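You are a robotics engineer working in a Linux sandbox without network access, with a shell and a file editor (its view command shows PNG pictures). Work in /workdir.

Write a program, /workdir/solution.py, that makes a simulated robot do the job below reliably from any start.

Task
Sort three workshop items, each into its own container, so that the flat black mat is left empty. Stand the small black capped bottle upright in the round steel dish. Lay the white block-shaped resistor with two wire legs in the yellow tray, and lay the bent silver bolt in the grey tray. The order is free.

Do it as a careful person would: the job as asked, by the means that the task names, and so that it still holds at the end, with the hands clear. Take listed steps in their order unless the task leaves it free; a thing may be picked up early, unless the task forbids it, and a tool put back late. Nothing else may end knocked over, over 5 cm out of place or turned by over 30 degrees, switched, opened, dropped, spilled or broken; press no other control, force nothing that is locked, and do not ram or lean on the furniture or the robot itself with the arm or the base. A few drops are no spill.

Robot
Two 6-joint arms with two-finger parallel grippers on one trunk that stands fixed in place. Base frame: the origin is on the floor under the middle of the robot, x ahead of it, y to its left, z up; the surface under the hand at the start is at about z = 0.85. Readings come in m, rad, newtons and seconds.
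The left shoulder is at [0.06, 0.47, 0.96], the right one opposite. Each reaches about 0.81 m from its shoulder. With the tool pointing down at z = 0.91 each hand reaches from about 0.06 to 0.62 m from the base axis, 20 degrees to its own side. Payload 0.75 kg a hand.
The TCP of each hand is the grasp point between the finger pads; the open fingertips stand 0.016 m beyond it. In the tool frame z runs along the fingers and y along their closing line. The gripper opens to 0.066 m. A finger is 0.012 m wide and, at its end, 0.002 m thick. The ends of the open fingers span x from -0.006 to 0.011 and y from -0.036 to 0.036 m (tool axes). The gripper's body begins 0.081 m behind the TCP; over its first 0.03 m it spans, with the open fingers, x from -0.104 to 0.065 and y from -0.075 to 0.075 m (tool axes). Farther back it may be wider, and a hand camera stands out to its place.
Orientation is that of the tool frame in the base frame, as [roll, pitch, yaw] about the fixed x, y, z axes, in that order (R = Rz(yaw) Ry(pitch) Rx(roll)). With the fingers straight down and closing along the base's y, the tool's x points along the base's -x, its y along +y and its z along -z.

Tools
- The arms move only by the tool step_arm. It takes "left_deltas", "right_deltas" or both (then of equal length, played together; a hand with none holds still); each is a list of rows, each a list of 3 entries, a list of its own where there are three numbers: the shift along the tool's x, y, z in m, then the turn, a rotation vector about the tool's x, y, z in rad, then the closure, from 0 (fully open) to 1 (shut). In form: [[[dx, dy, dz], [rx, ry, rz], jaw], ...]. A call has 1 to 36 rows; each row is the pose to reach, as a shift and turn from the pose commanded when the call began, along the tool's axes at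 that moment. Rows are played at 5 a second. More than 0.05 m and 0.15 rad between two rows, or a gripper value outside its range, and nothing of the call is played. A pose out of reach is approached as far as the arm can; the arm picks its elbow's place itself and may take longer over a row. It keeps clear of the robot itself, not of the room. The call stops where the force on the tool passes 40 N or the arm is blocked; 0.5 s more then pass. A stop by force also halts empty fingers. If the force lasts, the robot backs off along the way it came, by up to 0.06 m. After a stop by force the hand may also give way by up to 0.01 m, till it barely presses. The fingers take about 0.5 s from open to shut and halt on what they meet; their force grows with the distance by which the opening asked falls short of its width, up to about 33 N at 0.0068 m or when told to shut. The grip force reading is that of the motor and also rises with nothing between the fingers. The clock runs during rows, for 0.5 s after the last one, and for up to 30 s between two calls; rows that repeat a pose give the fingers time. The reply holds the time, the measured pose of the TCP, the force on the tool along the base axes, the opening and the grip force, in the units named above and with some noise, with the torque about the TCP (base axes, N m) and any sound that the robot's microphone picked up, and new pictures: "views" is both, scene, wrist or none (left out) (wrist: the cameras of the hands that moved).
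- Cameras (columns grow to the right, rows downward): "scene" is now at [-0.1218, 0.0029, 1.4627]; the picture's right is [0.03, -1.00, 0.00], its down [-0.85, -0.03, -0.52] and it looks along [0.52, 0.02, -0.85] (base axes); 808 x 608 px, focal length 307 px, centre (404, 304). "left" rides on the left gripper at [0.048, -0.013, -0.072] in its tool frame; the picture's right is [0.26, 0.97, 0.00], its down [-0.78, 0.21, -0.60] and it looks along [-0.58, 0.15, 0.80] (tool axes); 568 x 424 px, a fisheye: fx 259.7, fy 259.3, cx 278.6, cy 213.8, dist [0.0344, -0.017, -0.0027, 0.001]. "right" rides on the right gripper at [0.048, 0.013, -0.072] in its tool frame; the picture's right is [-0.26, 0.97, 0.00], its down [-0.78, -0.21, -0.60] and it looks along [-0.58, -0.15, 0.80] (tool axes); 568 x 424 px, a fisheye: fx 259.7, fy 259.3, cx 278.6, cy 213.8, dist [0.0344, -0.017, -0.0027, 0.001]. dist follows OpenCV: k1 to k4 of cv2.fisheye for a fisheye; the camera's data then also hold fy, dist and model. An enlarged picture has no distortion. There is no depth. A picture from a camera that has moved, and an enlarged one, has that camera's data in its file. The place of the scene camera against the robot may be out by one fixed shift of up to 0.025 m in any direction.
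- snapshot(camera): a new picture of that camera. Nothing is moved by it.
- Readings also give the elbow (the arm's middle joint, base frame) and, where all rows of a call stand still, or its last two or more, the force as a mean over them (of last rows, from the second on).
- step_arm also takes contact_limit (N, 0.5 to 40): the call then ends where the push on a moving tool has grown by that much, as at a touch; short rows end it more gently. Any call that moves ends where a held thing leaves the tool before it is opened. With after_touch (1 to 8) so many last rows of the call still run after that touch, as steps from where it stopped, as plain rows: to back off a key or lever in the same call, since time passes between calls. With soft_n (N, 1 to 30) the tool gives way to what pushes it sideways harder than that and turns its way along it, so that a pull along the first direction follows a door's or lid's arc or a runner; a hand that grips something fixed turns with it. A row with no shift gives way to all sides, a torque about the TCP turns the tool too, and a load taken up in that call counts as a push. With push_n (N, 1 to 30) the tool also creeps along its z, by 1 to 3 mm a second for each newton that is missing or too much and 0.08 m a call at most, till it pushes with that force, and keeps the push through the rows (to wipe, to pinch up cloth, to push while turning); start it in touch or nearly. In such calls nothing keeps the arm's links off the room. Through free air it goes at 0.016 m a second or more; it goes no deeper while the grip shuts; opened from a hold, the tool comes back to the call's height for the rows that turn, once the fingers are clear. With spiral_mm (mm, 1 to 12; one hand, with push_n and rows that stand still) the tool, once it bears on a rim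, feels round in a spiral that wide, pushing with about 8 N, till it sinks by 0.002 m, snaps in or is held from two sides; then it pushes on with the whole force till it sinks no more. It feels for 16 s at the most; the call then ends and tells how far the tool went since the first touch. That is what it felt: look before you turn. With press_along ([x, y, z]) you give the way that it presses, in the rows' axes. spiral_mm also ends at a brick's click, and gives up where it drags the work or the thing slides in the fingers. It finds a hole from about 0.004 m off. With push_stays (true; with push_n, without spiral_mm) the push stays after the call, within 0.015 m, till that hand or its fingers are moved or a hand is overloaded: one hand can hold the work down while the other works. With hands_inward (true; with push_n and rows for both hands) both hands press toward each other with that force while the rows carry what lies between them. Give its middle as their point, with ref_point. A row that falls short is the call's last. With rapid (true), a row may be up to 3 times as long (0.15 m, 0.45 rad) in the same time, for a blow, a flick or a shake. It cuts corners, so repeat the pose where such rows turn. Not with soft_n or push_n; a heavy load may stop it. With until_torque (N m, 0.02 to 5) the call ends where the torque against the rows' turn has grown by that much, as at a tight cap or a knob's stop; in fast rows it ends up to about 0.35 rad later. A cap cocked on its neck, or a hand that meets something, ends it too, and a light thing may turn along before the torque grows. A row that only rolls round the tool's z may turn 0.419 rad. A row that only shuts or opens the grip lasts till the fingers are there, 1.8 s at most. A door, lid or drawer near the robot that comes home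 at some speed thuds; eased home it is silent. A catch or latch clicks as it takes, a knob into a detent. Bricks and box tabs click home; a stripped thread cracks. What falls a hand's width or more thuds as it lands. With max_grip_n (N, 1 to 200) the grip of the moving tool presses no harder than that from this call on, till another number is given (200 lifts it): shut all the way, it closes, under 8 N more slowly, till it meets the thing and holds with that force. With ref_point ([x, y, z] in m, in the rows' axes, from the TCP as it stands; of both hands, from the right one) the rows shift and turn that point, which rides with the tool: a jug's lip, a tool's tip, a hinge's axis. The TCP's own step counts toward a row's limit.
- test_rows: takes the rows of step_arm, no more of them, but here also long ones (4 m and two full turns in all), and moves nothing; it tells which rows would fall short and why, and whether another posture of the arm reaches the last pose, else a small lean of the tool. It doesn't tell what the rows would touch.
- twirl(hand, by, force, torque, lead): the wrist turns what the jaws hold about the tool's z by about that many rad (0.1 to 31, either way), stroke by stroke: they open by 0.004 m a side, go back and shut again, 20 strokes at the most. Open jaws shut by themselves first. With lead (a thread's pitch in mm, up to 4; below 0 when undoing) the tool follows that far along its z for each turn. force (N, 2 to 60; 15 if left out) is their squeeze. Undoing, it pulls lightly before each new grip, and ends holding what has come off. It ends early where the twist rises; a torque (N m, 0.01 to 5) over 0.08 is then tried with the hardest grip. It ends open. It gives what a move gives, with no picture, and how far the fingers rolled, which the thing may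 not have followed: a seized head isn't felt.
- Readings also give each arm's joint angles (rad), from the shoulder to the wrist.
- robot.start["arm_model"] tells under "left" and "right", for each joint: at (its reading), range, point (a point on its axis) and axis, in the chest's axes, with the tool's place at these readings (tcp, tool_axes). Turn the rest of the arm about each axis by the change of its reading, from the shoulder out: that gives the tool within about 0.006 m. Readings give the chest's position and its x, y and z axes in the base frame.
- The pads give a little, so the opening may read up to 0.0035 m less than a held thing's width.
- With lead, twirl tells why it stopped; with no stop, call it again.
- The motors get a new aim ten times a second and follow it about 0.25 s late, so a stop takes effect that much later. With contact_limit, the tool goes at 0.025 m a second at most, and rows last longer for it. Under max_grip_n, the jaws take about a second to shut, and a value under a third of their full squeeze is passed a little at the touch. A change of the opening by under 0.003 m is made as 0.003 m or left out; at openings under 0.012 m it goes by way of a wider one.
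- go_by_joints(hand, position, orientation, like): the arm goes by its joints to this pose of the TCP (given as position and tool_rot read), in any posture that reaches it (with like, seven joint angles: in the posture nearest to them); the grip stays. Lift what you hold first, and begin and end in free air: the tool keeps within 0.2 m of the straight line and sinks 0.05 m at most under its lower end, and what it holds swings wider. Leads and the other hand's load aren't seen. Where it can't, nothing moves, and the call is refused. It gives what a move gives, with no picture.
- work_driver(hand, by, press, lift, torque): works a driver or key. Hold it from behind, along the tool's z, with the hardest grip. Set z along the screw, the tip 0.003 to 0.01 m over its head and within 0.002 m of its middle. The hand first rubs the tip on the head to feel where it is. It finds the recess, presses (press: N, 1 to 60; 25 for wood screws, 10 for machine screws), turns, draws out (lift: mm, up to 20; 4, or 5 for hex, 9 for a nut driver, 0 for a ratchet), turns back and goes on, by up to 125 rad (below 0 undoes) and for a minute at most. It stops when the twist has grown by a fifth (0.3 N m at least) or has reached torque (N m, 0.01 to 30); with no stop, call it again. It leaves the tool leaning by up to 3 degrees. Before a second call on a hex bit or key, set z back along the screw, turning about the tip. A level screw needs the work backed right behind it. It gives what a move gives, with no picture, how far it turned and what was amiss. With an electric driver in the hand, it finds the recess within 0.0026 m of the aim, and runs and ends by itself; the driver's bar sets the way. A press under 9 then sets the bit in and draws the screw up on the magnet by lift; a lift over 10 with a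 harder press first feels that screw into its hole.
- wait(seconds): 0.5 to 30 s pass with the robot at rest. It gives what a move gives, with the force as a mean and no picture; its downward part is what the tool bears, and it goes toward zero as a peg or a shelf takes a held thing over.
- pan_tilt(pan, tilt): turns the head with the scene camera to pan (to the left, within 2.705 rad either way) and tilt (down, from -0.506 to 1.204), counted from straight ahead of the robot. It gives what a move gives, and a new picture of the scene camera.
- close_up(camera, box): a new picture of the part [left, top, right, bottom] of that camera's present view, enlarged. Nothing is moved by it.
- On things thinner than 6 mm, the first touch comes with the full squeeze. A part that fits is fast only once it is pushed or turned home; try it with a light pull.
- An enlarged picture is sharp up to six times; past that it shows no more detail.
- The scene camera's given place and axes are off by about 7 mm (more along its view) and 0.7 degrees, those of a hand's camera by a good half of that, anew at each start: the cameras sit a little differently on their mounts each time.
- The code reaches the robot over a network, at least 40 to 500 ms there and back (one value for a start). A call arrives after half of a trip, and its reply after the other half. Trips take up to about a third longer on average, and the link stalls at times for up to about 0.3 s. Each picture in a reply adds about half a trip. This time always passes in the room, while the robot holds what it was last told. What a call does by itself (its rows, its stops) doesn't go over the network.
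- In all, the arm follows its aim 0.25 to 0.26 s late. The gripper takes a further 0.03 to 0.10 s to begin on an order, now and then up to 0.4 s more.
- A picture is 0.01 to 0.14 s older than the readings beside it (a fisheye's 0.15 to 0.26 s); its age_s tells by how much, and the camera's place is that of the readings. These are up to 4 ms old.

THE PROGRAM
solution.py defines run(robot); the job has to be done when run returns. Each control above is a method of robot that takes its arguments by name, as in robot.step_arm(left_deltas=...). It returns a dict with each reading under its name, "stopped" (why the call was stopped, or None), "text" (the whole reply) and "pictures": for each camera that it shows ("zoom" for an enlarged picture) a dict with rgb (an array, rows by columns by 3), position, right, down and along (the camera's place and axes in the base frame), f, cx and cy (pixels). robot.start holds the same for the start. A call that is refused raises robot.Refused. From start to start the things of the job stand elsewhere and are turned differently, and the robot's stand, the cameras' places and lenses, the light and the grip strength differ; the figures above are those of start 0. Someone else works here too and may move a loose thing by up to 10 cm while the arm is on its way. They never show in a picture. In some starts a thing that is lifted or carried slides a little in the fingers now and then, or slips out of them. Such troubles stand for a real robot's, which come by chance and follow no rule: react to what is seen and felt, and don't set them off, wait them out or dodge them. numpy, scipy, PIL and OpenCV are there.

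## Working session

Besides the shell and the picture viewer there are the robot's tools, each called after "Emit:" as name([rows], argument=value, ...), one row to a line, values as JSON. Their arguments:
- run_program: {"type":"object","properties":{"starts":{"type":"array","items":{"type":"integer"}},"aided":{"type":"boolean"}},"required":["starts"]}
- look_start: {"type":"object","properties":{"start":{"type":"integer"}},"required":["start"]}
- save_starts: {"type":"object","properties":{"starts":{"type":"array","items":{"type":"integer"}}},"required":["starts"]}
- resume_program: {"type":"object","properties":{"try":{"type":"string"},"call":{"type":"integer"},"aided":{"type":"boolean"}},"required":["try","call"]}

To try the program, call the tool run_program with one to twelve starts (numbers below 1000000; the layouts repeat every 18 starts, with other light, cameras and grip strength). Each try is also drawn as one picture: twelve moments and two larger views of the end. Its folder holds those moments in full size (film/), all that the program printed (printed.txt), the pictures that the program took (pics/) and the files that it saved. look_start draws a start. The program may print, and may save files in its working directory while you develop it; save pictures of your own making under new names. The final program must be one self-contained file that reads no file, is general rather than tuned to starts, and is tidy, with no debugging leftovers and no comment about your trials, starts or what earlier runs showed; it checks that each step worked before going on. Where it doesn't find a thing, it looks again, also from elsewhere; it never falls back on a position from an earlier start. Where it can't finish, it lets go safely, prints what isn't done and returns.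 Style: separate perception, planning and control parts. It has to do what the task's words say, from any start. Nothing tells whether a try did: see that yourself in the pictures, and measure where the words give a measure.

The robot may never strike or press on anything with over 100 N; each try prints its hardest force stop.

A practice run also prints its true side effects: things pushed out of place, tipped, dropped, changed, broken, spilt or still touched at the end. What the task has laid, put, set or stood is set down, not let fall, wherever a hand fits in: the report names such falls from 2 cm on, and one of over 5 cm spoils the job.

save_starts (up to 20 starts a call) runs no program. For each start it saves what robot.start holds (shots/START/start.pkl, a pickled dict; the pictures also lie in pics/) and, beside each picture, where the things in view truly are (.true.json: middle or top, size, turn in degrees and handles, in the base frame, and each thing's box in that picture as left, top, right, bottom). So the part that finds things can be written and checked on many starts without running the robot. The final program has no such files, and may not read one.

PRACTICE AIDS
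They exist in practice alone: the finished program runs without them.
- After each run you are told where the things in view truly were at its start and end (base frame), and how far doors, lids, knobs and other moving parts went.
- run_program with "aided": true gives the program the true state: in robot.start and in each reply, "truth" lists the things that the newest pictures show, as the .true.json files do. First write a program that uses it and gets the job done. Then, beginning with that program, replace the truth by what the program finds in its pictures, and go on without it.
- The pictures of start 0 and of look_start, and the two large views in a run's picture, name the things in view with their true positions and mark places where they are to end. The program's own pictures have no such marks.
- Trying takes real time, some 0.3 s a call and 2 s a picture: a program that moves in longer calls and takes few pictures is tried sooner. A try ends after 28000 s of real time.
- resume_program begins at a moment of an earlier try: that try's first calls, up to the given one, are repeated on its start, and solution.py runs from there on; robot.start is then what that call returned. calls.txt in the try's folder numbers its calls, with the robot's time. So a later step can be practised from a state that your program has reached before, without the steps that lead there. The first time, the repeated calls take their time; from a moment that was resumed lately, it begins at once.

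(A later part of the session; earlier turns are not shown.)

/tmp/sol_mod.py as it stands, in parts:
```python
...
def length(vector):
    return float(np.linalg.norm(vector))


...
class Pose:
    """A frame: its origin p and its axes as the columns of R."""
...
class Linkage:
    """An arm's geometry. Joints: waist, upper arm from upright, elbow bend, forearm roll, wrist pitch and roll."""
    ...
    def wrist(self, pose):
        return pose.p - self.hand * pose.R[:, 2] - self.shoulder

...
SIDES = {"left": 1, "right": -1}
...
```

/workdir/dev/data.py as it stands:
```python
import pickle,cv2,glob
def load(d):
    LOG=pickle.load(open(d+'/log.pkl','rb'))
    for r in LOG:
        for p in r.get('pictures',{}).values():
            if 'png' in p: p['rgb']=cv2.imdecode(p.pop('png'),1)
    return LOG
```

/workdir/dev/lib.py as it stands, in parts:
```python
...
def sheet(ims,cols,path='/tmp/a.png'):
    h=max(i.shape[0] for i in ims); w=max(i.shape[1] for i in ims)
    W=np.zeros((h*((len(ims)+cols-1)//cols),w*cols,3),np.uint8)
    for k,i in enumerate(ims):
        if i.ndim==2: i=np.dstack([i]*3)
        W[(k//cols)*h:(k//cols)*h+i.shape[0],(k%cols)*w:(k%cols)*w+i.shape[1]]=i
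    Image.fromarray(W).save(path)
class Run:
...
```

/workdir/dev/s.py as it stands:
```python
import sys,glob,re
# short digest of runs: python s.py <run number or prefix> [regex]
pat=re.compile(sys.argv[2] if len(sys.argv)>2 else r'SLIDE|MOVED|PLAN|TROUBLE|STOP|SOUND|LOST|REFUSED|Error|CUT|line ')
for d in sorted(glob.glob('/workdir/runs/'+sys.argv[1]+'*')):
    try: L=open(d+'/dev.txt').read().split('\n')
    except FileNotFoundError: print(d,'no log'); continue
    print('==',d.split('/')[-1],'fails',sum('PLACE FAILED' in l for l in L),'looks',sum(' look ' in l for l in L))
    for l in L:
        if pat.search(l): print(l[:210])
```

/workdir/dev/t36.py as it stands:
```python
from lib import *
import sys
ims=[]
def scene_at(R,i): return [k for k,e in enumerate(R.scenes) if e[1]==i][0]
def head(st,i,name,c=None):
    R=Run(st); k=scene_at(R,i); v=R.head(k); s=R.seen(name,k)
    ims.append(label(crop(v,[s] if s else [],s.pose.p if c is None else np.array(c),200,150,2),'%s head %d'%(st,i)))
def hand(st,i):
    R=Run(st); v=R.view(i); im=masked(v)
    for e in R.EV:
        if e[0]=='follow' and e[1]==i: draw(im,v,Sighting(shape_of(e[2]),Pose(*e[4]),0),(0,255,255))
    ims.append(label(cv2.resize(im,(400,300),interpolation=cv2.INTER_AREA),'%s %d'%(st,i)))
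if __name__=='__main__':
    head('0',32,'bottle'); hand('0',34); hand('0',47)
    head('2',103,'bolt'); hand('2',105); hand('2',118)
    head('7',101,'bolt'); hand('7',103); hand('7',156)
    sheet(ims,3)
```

```bash
cd /workdir/dev && grep -n "PLAN" ../runs/011_start58/dev.txt | cut -c1-170; sed -n '/^\[20 /,/^\[25 /p' ../runs/011_start58/dev.txt | cut -c1-150 | tail -8; sed -n '/^\[63 /,/SCENE/p' ../runs/011_start58/dev.txt | cut -c1-150 | head -30; cat ../runs/011_start58/calls.txt | sed -n 24,28p | cut -c1-300; echo; sed -n '/^\[104 /,/^\[121 /p' ../runs/011_start59/dev.txt | cut -c1-250; grep PLAN ../runs/011_start59/dev.txt
```

```text
10:[8 11s] PLAN bottle left cost 0.86 0.76 lean 30 roll 0 steel dish [407.2 201.7 864. ] y0
45:[33 66s] PLAN bottle left cost 46.46 1.51 lean 48 roll 0 steel dish [407.2 201.7 864. ] y-60
128:[79 146s] PLAN bolt right cost 0.10 0.00 lean 0 roll 0 grey tray [ 370.6 -307.8  852. ] y118
181:[116 199s] PLAN resistor right cost 0.07 0.88 lean 6 roll 0 yellow tray [ 486.  -241.4  852. ] y76
[20 44s]  look l tip [480.  -23.1 926.5] shift [ 0.2 -0.2  0.1] 0.0deg bias [-19.   -3.1  -2.4] [ 2.  -2.  -1.7]
[20 44s]   follow  0.62 shift [ 0.2 -0. ] 0.0deg
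[21 47s]  move l tip [480.7 -22.  882.6] err [0.3 0.3 1.1] 0.4deg F [ 3. -6.  6.] op 62.0 
[22 47s]  look l tip [480.8 -22.8 883.8] shift [-0.3 -0.9  0.1] 0.2deg bias [-19.4  -4.   -2.3] [ 2.2 -1.9 -1.8]
[23 49s]  move l tip [480.8 -22.8 880.8] err [0.3 0.  0.4] 0.2deg F [ 4. -5.  6.] op 62.0 
[24 50s]  move l tip [481.1 -22.8 878.4] err [-0.1  0.1 -0. ] 0.0deg F [ 3. -6.  6.] op 62.0 
[24 50s]  lower  left 0.2
[25 52s]  grip l 0.0 -> 33.8 24.7 tip [481.6 -22.7 877.8]
[63 122s]    truth flux bottle [0.427, 0.2, 0.905] yaw -44.0 tilt 12 [0.873, 0.937]
[63 122s]  move l tip [409.7 194.5 911.1] err [ 0.2 -0.4  1.9] 0.1deg F [ 2. -0.  6.] op 33.9 
[64 124s]    truth flux bottle [0.427, 0.2, 0.9] yaw -44.0 tilt 12 [0.868, 0.932]
[64 124s]  move l tip [409.9 194.1 908.1] err [0.3 0.1 0.1] 0.2deg F [1. 0. 5.] op 33.9 
[65 126s]    truth flux bottle [0.427, 0.2, 0.898] yaw -44.0 tilt 12 [0.866, 0.929]
[65 126s]  move l tip [410.1 194.2 905.1] err [0.1 0.2 0.6] 0.2deg F [3. 0. 6.] op 33.9 
[66 128s]    truth flux bottle [0.427, 0.199, 0.895] yaw -44.0 tilt 12 [0.863, 0.927]
[66 128s]  move l tip [410.3 194.4 902.1] err [ 0.  -0.4  0.7] 0.3deg F [2. 0. 6.] op 33.9 
[67 130s]  move l tip [410.3 194.  899.1] err [ 1.2 -0.5  3.6] 0.6deg F [1. 2. 9.] op 33.9 
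[68 132s]    truth flux bottle [0.43, 0.197, 0.894] yaw -43.0 tilt 11 [0.863, 0.926]
[68 132s]  move l tip [411.6 193.4 896.2] err [ 1.9 -0.8  6.2] 0.9deg F [ 3.  0. 10.] op 33.9 
[69 134s]    truth flux bottle [0.433, 0.196, 0.894] yaw -43.0 tilt 10 [0.863, 0.925]
[69 134s]  move l tip [413.6 192.5 893.3] err [ 2.4 -1.1  8.7] 1.1deg F [ 2.  1. 10.] op 33.9 
[69 134s]  lower touched left 11.4
[70 135s]    truth flux bottle [0.433, 0.198, 0.899] yaw -43.0 tilt 10 [0.868, 0.93]
[70 135s]  move l tip [416.2 191.2 904.6] err [-0.1  1.8  3. ] 0.5deg F [ 0. -1. -9.] op 33.9 
[71 136s]    truth flux bottle [0.429, 0.203, 0.892] yaw -44.0 tilt 0 [0.864, 0.919]
[71 136s]  grip l 0.049 -> 48.9 0.0 tip [416.3 192.9 908.5]
[72 139s]  move l tip [416.3 192.9 963.5] err [-0.4 -2.4 -1.1] 0.4deg F [  1.  -0. -10.] op 48.9 
[73 139s]  look l tip [415.9 191.  961.8] shift [-0.   0.5 -0.6] 0.4deg bias [-23.   -3.6  -3.4] [ 2.2 -1.3 -2.3]
[73 139s]   follow  0.25 shift [ 2.2 -0.5] 60.0deg
[74 141s]  move l tip [415.9 191.  966. ] err [ 0.2  0.  -0.2] 0.2deg F [ 2. -1. -9.] op 48.9 
[75 145s]  move l tip [ 266.3  520.  1084. ] err [ 1.3 -0.5  1.1] 0.2deg F [-10.  -5. -11.] op 48.9 
[79 146s] SCENE steel 0 0.79 [399 215 850] y0; yellow 0 0.90 [ 483 -244  850] y82; grey 0 0.89 [ 371 -308  850] y118; black 0 0.90 [441 -52 850] y179;
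24 50.3 s step_arm
25 51.9 s step_arm
26 56.1 s step_arm
27 57.7 s step_arm
28 60.7 s step_arm

[104 201s]    truth power resistor [0.432, -0.068, 0.879] yaw -17.0 tilt 3 [0.874, 0.884]
[104 201s]  move l tip [424.  -56.5 879.5] err [-1.9  1.6 -1.1] 0.4deg F [-14.  28.  -1.] op 8.1 
[105 201s]  look l tip [422.  -55.1 878.1] shift [-0.1 -0.2 -0.3] 0.2deg bias [-4.  22.2 -3.2] [-3.1  4.9  3.5]
[106 204s]    truth power resistor [0.432, -0.067, 0.862] yaw -17.0 tilt 3 [0.857, 0.867]
[106 204s]  move l tip [424.  -56.5 863. ] err [-1.2  2.4 -1.7] 0.3deg F [  5. -10.   6.] op 8.1 
[107 204s]  look l tip [422.9 -54.2 861. ] shift [ 0.2 -0.2 -0.3] 0.5deg bias [-3.9 22.  -3.4] [-3.   4.6  4. ]
[108 206s]    truth power resistor [0.432, -0.065, 0.858] yaw -16.0 tilt 3 [0.852, 0.864]
[108 206s]  move l tip [422.9 -54.2 858.6] err [-0.2  1.5 -1.8] 0.7deg F [ 3. -6.  7.] op 8.1 
[108 206s]  lower  left -1.2
[109 207s]    truth power resistor [0.432, -0.065, 0.856] yaw -14.0 tilt 0 [0.852, 0.861]
[109 207s]  grip l 0.01525 -> 14.9 0.1 tip [422.9 -51.3 854.5]
[110 210s]  move l tip [422.9 -51.3 880.1] err [-1.   1.  -3.9] 0.3deg F [ 10. -20.  -4.] op 14.9 
[111 210s]  look l tip [421.3 -50.5 876.6] shift [-0.6 -0.3  0.5] 0.5deg bias [-4.4 21.7 -3. ] [-3.   4.9  3.6]
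[111 210s]   follow  0.71 shift [0.1 3.5] 1.7deg
[112 211s] STOP stopped in row 3 (left hand): the force on the tool passed its limit at 40 N (the readings are from after the stop); the commanded pose is now the measured one | 
[112 211s]  move l tip [421.3 -50.5 963.9] err [ -0.4   0.6 -83.5] 0.2deg F [ 4. -6.  3.] op 14.9 CUT
[113 213s] STOP stopped in row 3 (left hand): the force on the tool passed its limit at 40 N (the readings are from after the stop); the commanded pose is now the measured one | 
[113 213s]  move l tip [ 266.3  520.  1084. ] err [ 148.1 -557.5 -184.5] 28.2deg F [-16.  30.  -4.] op 14.9 CUT
[117 214s]   follow LOST 0.43 shift [-1.9 -0.8] 0.0deg
[117 214s] SCENE steel 0 0.48 [329  61 850] y0; yellow 0 0.65 [424 -61 850] y170; grey 0 0.84 [279 -79 850] y102; black 0 0.94 [352  61 850] y180; bottle 1 0.48 [514 140 850] y-54; bolt 0 0.69 [281 -81 852] y-78; resistor 0 0.69 [424 -53 852] y166 ho
[117 214s] PLAN bottle left cost 24.66 242.21 lean 6 roll 0 steel dish [329.1  60.6 864. ] y0
[118 226s]  move l tip [514.1 140.1 905.8] err [-0.6  2.4  1.1] 0.4deg F [ 5. -4.  7.] op 62.1 
[119 226s]  look l tip [510.8 137.6 911.8] shift [-2.7 -4.8  4.9] 1.9deg bias [-7.4 17.3  2. ] [-4.5  3.8  3.5]
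[119 226s]   spot bottle None
[120 226s]  look l tip [510.6 138.  910.9] shift [-0.2  0.4 -0.9] 0.0deg bias [-7.6 17.6  1.1] [-4.5  3.8  3.4]
[120 226s]   follow LOST 0.05 shift [ 7.2 -8.1] -0.1deg
[120 226s] TROUBLE the bottle is no longer where it was
[121 231s]  move l tip [510.6 138.  963.7] err [-0.8  0.1 -6.2] 0.4deg F [-28.  22.  -9.] op 62.1 
[8 12s] PLAN bottle left cost 0.00 0.00 lean 0 roll 0 steel dish [303.6 348.9 864. ] y15
[54 105s] PLAN bolt right cost 0.41 0.05 lean 6 roll 0 grey tray [279.3 -79.3 852. ] y-78
[88 172s] PLAN resistor left cost 1.14 1.95 lean 24 roll -5 yellow tray [424.  -56.5 852. ] y162
[117 214s] PLAN bottle left cost 24.66 242.21 lean 6 roll 0 steel dish [329.1  60.6 864. ] y0
[126 237s] PLAN bottle left cost 1.35 0.03 lean 6 roll 0 steel dish [328.7  60.2 864. ] y-15
[139 268s] PLAN bottle left cost 1.35 0.03 lean 6 roll 0 steel dish [328.6  60.4 864. ] y-15
[156 304s] PLAN bottle left cost 276.45 1.50 lean 48 roll 0 steel dish [328.7  60.3 864. ] y-75
[164 328s] PLAN bottle left cost 2.28 0.03 lean 6 roll 0 steel dish [328.6  60.4 864. ] y-15
[207 405s] PLAN bottle left cost 0.00 0.00 lean 0 roll 0 steel dish [303.6 348.9 864. ] y30
```

```bash
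cd /workdir/dev && grep PLAN ../runs/011_start63/dev.txt; tac ../runs/011_start63/dev.txt | sed '/grip r 0.0 /q' | tac | cut -c1-170
```

```text
[8 11s] PLAN bottle left cost 0.12 0.12 lean 12 roll 0 steel dish [338.6 196.6 864. ] y0
[51 89s] PLAN bolt right cost 0.53 0.03 lean 6 roll 0 grey tray [ 301.9 -247.2  852. ] y146
[86 150s] PLAN resistor left cost 0.03 4.01 lean 6 roll 0 None [290. -50. 850.] y120
[111 190s] PLAN resistor right cost 0.04 1.02 lean 6 roll 0 yellow tray [ 458.  -201.9  852. ] y89
[123 208s]  grip r 0.0 -> 8.1 19.4 tip [289.7 -51.9 851.7]
[124 212s]    truth power resistor [0.464, -0.183, 0.894] yaw 90.0 tilt 1 [0.889, 0.899]
[124 212s]  move r tip [ 458.  -201.9  889. ] err [2.  0.5 3.1] 0.7deg F [-15. -11.  -1.] op 8.0 
[125 212s]  look r tip [ 461.4 -199.8  891.9] shift [ 1.3  1.5 -0.1] 0.5deg bias [ -3.8 -16.5   1.8] [0.6 1.7 1.4]
[125 212s]   stays yellow tray 0.68
[126 212s]  look r tip [ 461.6 -199.8  892. ] shift [0.2 0.  0.1] 0.1deg bias [ -3.6 -16.5   1.9] [0.6 1.6 1.4]
[127 214s]    truth power resistor [0.458, -0.188, 0.892] yaw 90.0 tilt 1 [0.887, 0.897]
[127 214s]  move r tip [ 458.  -201.9  892.1] err [-3.1 -2.8 -2.3] 0.8deg F [15. 12. -3.] op 8.0 
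[128 214s]  look r tip [ 454.6 -204.7  889.8] shift [-0.1  0.2 -0. ] 0.2deg bias [ -3.7 -16.4   1.9] [0.9 1.7 1.4]
[129 216s]    truth power resistor [0.461, -0.184, 0.893] yaw 90.0 tilt 1 [0.888, 0.897]
[129 216s]  move r tip [ 458.  -201.9  889.8] err [-0.1  1.4  0.6] 0.6deg F [-13. -12.  -0.] op 8.0 
[130 216s]  look r tip [ 458.2 -200.6  890.5] shift [ 0.2 -0.2  0.2] 0.1deg bias [ -3.5 -16.5   2.1] [0.7 1.7 1.4]
[131 218s]    truth power resistor [0.46, -0.185, 0.878] yaw 89.0 tilt 1 [0.873, 0.882]
[131 218s]  move r tip [ 458.  -201.9  876.5] err [-0.5  0.4 -0.6] 0.7deg F [-2.  0.  5.] op 8.0 
[132 218s]  look r tip [ 457.3 -202.   875.6] shift [-0.  -0.3 -0.4] 0.1deg bias [ -3.5 -16.8   1.7] [0.8 1.6 1.3]
[133 220s]    truth power resistor [0.461, -0.185, 0.865] yaw 89.0 tilt 0 [0.861, 0.87]
[133 220s]  move r tip [ 458.  -201.9  863. ] err [0.1 0.2 0.1] 0.2deg F [1. 3. 6.] op 8.0 
[134 220s]  look r tip [ 457.8 -201.7  863.2] shift [-0.2  0.   0.1] 0.1deg bias [ -3.7 -16.8   1.8] [0.9 1.6 1.2]
[135 222s]    truth power resistor [0.46, -0.186, 0.862] yaw 89.0 tilt 0 [0.858, 0.867]
[135 222s]  move r tip [ 457.8 -201.7  860.2] err [-0.7 -0.7 -0.1] 0.1deg F [3. 3. 6.] op 8.0 
[136 224s]    truth power resistor [0.46, -0.186, 0.859] yaw 89.0 tilt 0 [0.855, 0.864]
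[136 224s]  move r tip [ 457.1 -202.4  857.1] err [-0.5 -0.6  0. ] 0.1deg F [3. 3. 5.] op 8.0 
[137 225s]    truth power resistor [0.459, -0.186, 0.856] yaw 89.0 tilt 0 [0.852, 0.861]
[137 225s]  move r tip [ 456.6 -203.   855.3] err [-0.6 -0.4 -1.1] 0.1deg F [-2. -1.  6.] op 8.0 
[137 225s]  lower  left -0.8
[138 226s]    truth power resistor [0.462, -0.186, 0.856] yaw 89.0 tilt 0 [0.852, 0.861]
[138 226s]    truth parts tray [0.465, -0.187, 0.86] yaw 95.0 tilt 0 [0.85, 0.87]
[138 226s]  grip r 0.01525 -> 15.3 0.5 tip [ 456.  -203.4  854.2]
[139 229s]  move r tip [ 456.  -203.4  882.6] err [0.6 0.7 0.1] 0.2deg F [ 4.  1. -8.] op 15.0 
[140 229s]  look r tip [ 456.7 -202.5  882.8] shift [0.  0.1 0.1] 0.3deg bias [ -3.7 -16.6   1.8] [0.6 1.6 1.4]
[140 229s]   follow  0.75 shift [0.8 0.3] -0.0deg
[141 232s]  move r tip [ 456.7 -202.5  964.5] err [-1.4 -0.7  1.2] 0.1deg F [ 1. -1. -8.] op 15.0 
[142 236s]  move r tip [ 266.3 -520.  1084. ] err [1.4 0.6 1.8] 0.6deg F [ 3.  1. -7.] op 15.0 
[146 237s] SCENE steel 0 0.77 [339 197 850] y0; yellow 0 0.85 [ 462 -202  850] y95; grey 0 0.89 [ 302 -247  850] y146; black 0 0.94 [408  37 850] y-0; bottle 0 0.70 [339 
```

```bash
cd /workdir/dev && cat > t37.py <<'EOF'
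from lib import *
rows=[]
for d in sorted(glob.glob('/workdir/runs/00[789]*')+glob.glob('/workdir/runs/011*')):
    LOG=pickle.load(open(d+'/log.pkl','rb')); st=LOG[0]
    L={h:Linkage(st['arm_model'][h],st['chest position']) for h in SIDES}
    for r in LOG:
        if r.get('call')=='step_arm':
            h=next(iter(r['args'])).split('_')[0]
            p=Pose(np.array(r[h+'_position']),Rotation.from_euler('xyz',r[h+'_tool_rot']).as_matrix())
            rows.append((length(L[h].wrist(p)),length(r[h+'_wrist_force']),bool(r['stopped'])))
rows=np.array(rows); print(L['left'].upper,L['left'].fore,L['left'].hand)
for a in np.arange(0.53,0.6,0.005):
    m=(rows[:,0]>=a)&(rows[:,0]<a+0.005)
    if m.any(): print('%.3f n %d p90 %.0f max %.0f stops %d'%(a,m.sum(),np.percentile(rows[m,1],90),rows[m,1].max(),rows[m,2].sum()))
EOF
python t37.py
```

```text
0.30589506370649394 0.3000194160383624 0.1997177508385271
0.530 n 57 p90 22 max 26 stops 0
0.535 n 88 p90 21 max 26 stops 0
0.540 n 114 p90 23 max 28 stops 0
0.545 n 108 p90 24 max 28 stops 0
0.550 n 64 p90 26 max 30 stops 0
0.555 n 74 p90 27 max 30 stops 0
0.560 n 59 p90 28 max 33 stops 0
0.565 n 34 p90 30 max 31 stops 0
0.570 n 62 p90 29 max 35 stops 0
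0.575 n 57 p90 32 max 39 stops 0
0.580 n 37 p90 34 max 36 stops 0
0.585 n 13 p90 34 max 35 stops 1
0.590 n 17 p90 33 max 37 stops 1
```

```bash
cd /workdir/dev && cat > t38.py <<'EOF'
from t36 import *
head('58',33,'bottle')
R=Run('58'); ks=[i for i in sorted(R.looks) if 33<i<56]; print(ks)
for i in ks[:1]+ks[3:7]: hand('58',i)
R=Run('/workdir/runs/010_start12'); print([e[1] for e in R.scenes],sorted(R.looks)[:30])
head('12',R.scenes[1][1],'bottle'); ks=[i for i in sorted(R.looks) if i>R.scenes[1][1]]; hand('12',ks[0]); hand('12',ks[3])
sheet(ims,3)
EOF
python t38.py; sed -n '/^\[33 /,/^\[51 /p' ../runs/011_start58/dev.txt | cut -c1-150 | grep -v " look "; python s.py 010_start12 'PLAN bottle|spot bottle|TROUBLE the bottle' | cut -c1-150
```

```text
[35, 36, 38, 40, 42, 44, 46, 53, 54]
[8, 35, 43, 86, 111, 141, 149, 171, 201] [11, 13, 14, 16, 18, 20, 37, 45, 46, 48, 50, 53, 55, 60, 61, 63, 65, 80, 89, 91, 92, 94, 96, 113, 114, 116, 118, 124, 125, 127]
[33 66s] SCENE steel 0 0.78 [407 202 850] y0; yellow 0 0.90 [ 483 -244  850] y82; grey 0 0.89 [ 371 -308  850] y118; black 0 0.90 [440 -52 850] y180; 
[33 66s] PLAN bottle left cost 46.46 1.51 lean 48 roll 0 steel dish [407.2 201.7 864. ] y-60
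[34 78s]  move l tip [372.6 218.3 919.8] err [ 1.2  0.9 -1.9] 0.8deg F [-10.   4.   2.] op 62.3 
[35 78s]   spot bottle None
[36 78s]   follow LOST 0.19 shift [ 6.7 12.4] 13.8deg
[37 82s]  move l tip [372.6 218.3 915.5] err [-0.1  0.1 -0.9] 0.2deg F [ 1.  2. -5.] op 62.3 
[38 82s]   follow LOST 0.17 shift [ 6.8 12.1] 13.8deg
[39 85s]  move l tip [372.6 218.3 905.8] err [ 0.7 -1.5  1.4] 0.7deg F [4. 0. 7.] op 62.3 
[40 85s]   follow LOST 0.16 shift [ 7.6 12.2] 13.8deg
[41 88s]    truth flux bottle [0.393, 0.224, 0.883] yaw -170.0 tilt 94 [0.857, 0.909]
[41 88s]    truth steel parts dish [0.423, 0.206, 0.878] yaw -87.0 tilt 10 [0.84, 0.916]
[41 88s]  move l tip [372.6 218.3 880.9] err [-0.8 -2.5  3.4] 0.5deg F [5. 0. 9.] op 62.4 
[42 88s]   follow  0.34 shift [-1.8  9.1] 13.8deg
[43 90s]    truth flux bottle [0.39, 0.228, 0.883] yaw -150.0 tilt 101 [0.854, 0.911]
[43 90s]    truth steel parts dish [0.422, 0.212, 0.882] yaw -83.0 tilt 16 [0.832, 0.931]
[43 90s]  move l tip [370.8 227.4 884.6] err [ 0.  -1.2 -2.5] 0.4deg F [17. -4. -3.] op 61.7 
[44 90s]   follow  0.34 shift [-2.4  2.6] 8.7deg
[45 92s]    truth flux bottle [0.388, 0.229, 0.883] yaw -142.0 tilt 103 [0.854, 0.912]
[45 92s]    truth steel parts dish [0.422, 0.216, 0.883] yaw -78.0 tilt 18 [0.831, 0.935]
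[45 92s]  move l tip [368.4 230.  882.1] err [ 0.4  0.8 -0.2] 0.4deg F [18. -4. -4.] op 61.7 
[46 92s]   follow  0.38 shift [-2.   2.4] 4.4deg
[47 94s]    truth flux bottle [0.387, 0.229, 0.883] yaw -139.0 tilt 103 [0.854, 0.912]
[47 94s]  move l tip [366.4 232.4 881.8] err [ 1.5  1.3 -0.5] 0.2deg F [17. -2. -5.] op 61.9 
[48 96s]    truth steel parts dish [0.421, 0.217, 0.884] yaw -78.0 tilt 20 [0.829, 0.939]
[48 96s]  move l tip [367.9 233.7 878.3] err [-0.2 -0.1  2.6] 0.4deg F [-1.  2. 14.] op 61.7 
[49 98s]    truth flux bottle [0.387, 0.229, 0.883] yaw -136.0 tilt 104 [0.854, 0.912]
[49 98s]  move l tip [367.7 233.6 875.4] err [ 0.5 -0.2  4.9] 0.7deg F [-1.  4. 17.] op 61.5 
[49 98s]  lower touched left 3.9
[50 99s]    truth flux bottle [0.388, 0.228, 0.883] yaw -138.0 tilt 103 [0.854, 0.911]
[50 99s]    truth steel parts dish [0.422, 0.216, 0.884] yaw -79.0 tilt 19 [0.829, 0.938]
[50 99s]  grip l 0.0 -> 34.1 25.2 tip [366.8 233.1 876. ]
[51 105s]    truth flux bottle [0.409, 0.213, 0.945] yaw -22.0 tilt 38 [0.908, 0.982]
== 010_start12 fails 1 looks 47
[8 12s] PLAN bottle left cost 0.49 0.27 lean 18 roll 0 steel dish [321.8 119.6 864. ] y0
[13 35s]   spot bottle 0 0.52 [-0.   0.2  0. ]
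[28 61s] TROUBLE the bottle is not in the fingers
[28 61s] TROUBLE the bottle is not in the fingers
[35 72s] PLAN bottle left cost 2.01 1.95 lean 42 roll 0 steel dish [322.3 119.  864. ] y-165
[37 84s]   spot bottle 1 0.26 [ 11.5 -16.4   0. ]
[37 84s] TROUBLE the bottle lies otherwise than it seemed
[43 96s] PLAN bottle left cost 46.07 1.95 lean 42 roll 0 steel dish [322.3 119.  864. ] y-165
[45 104s]   spot bottle 1 0.45 [-1.9 11.5  0. ]
```

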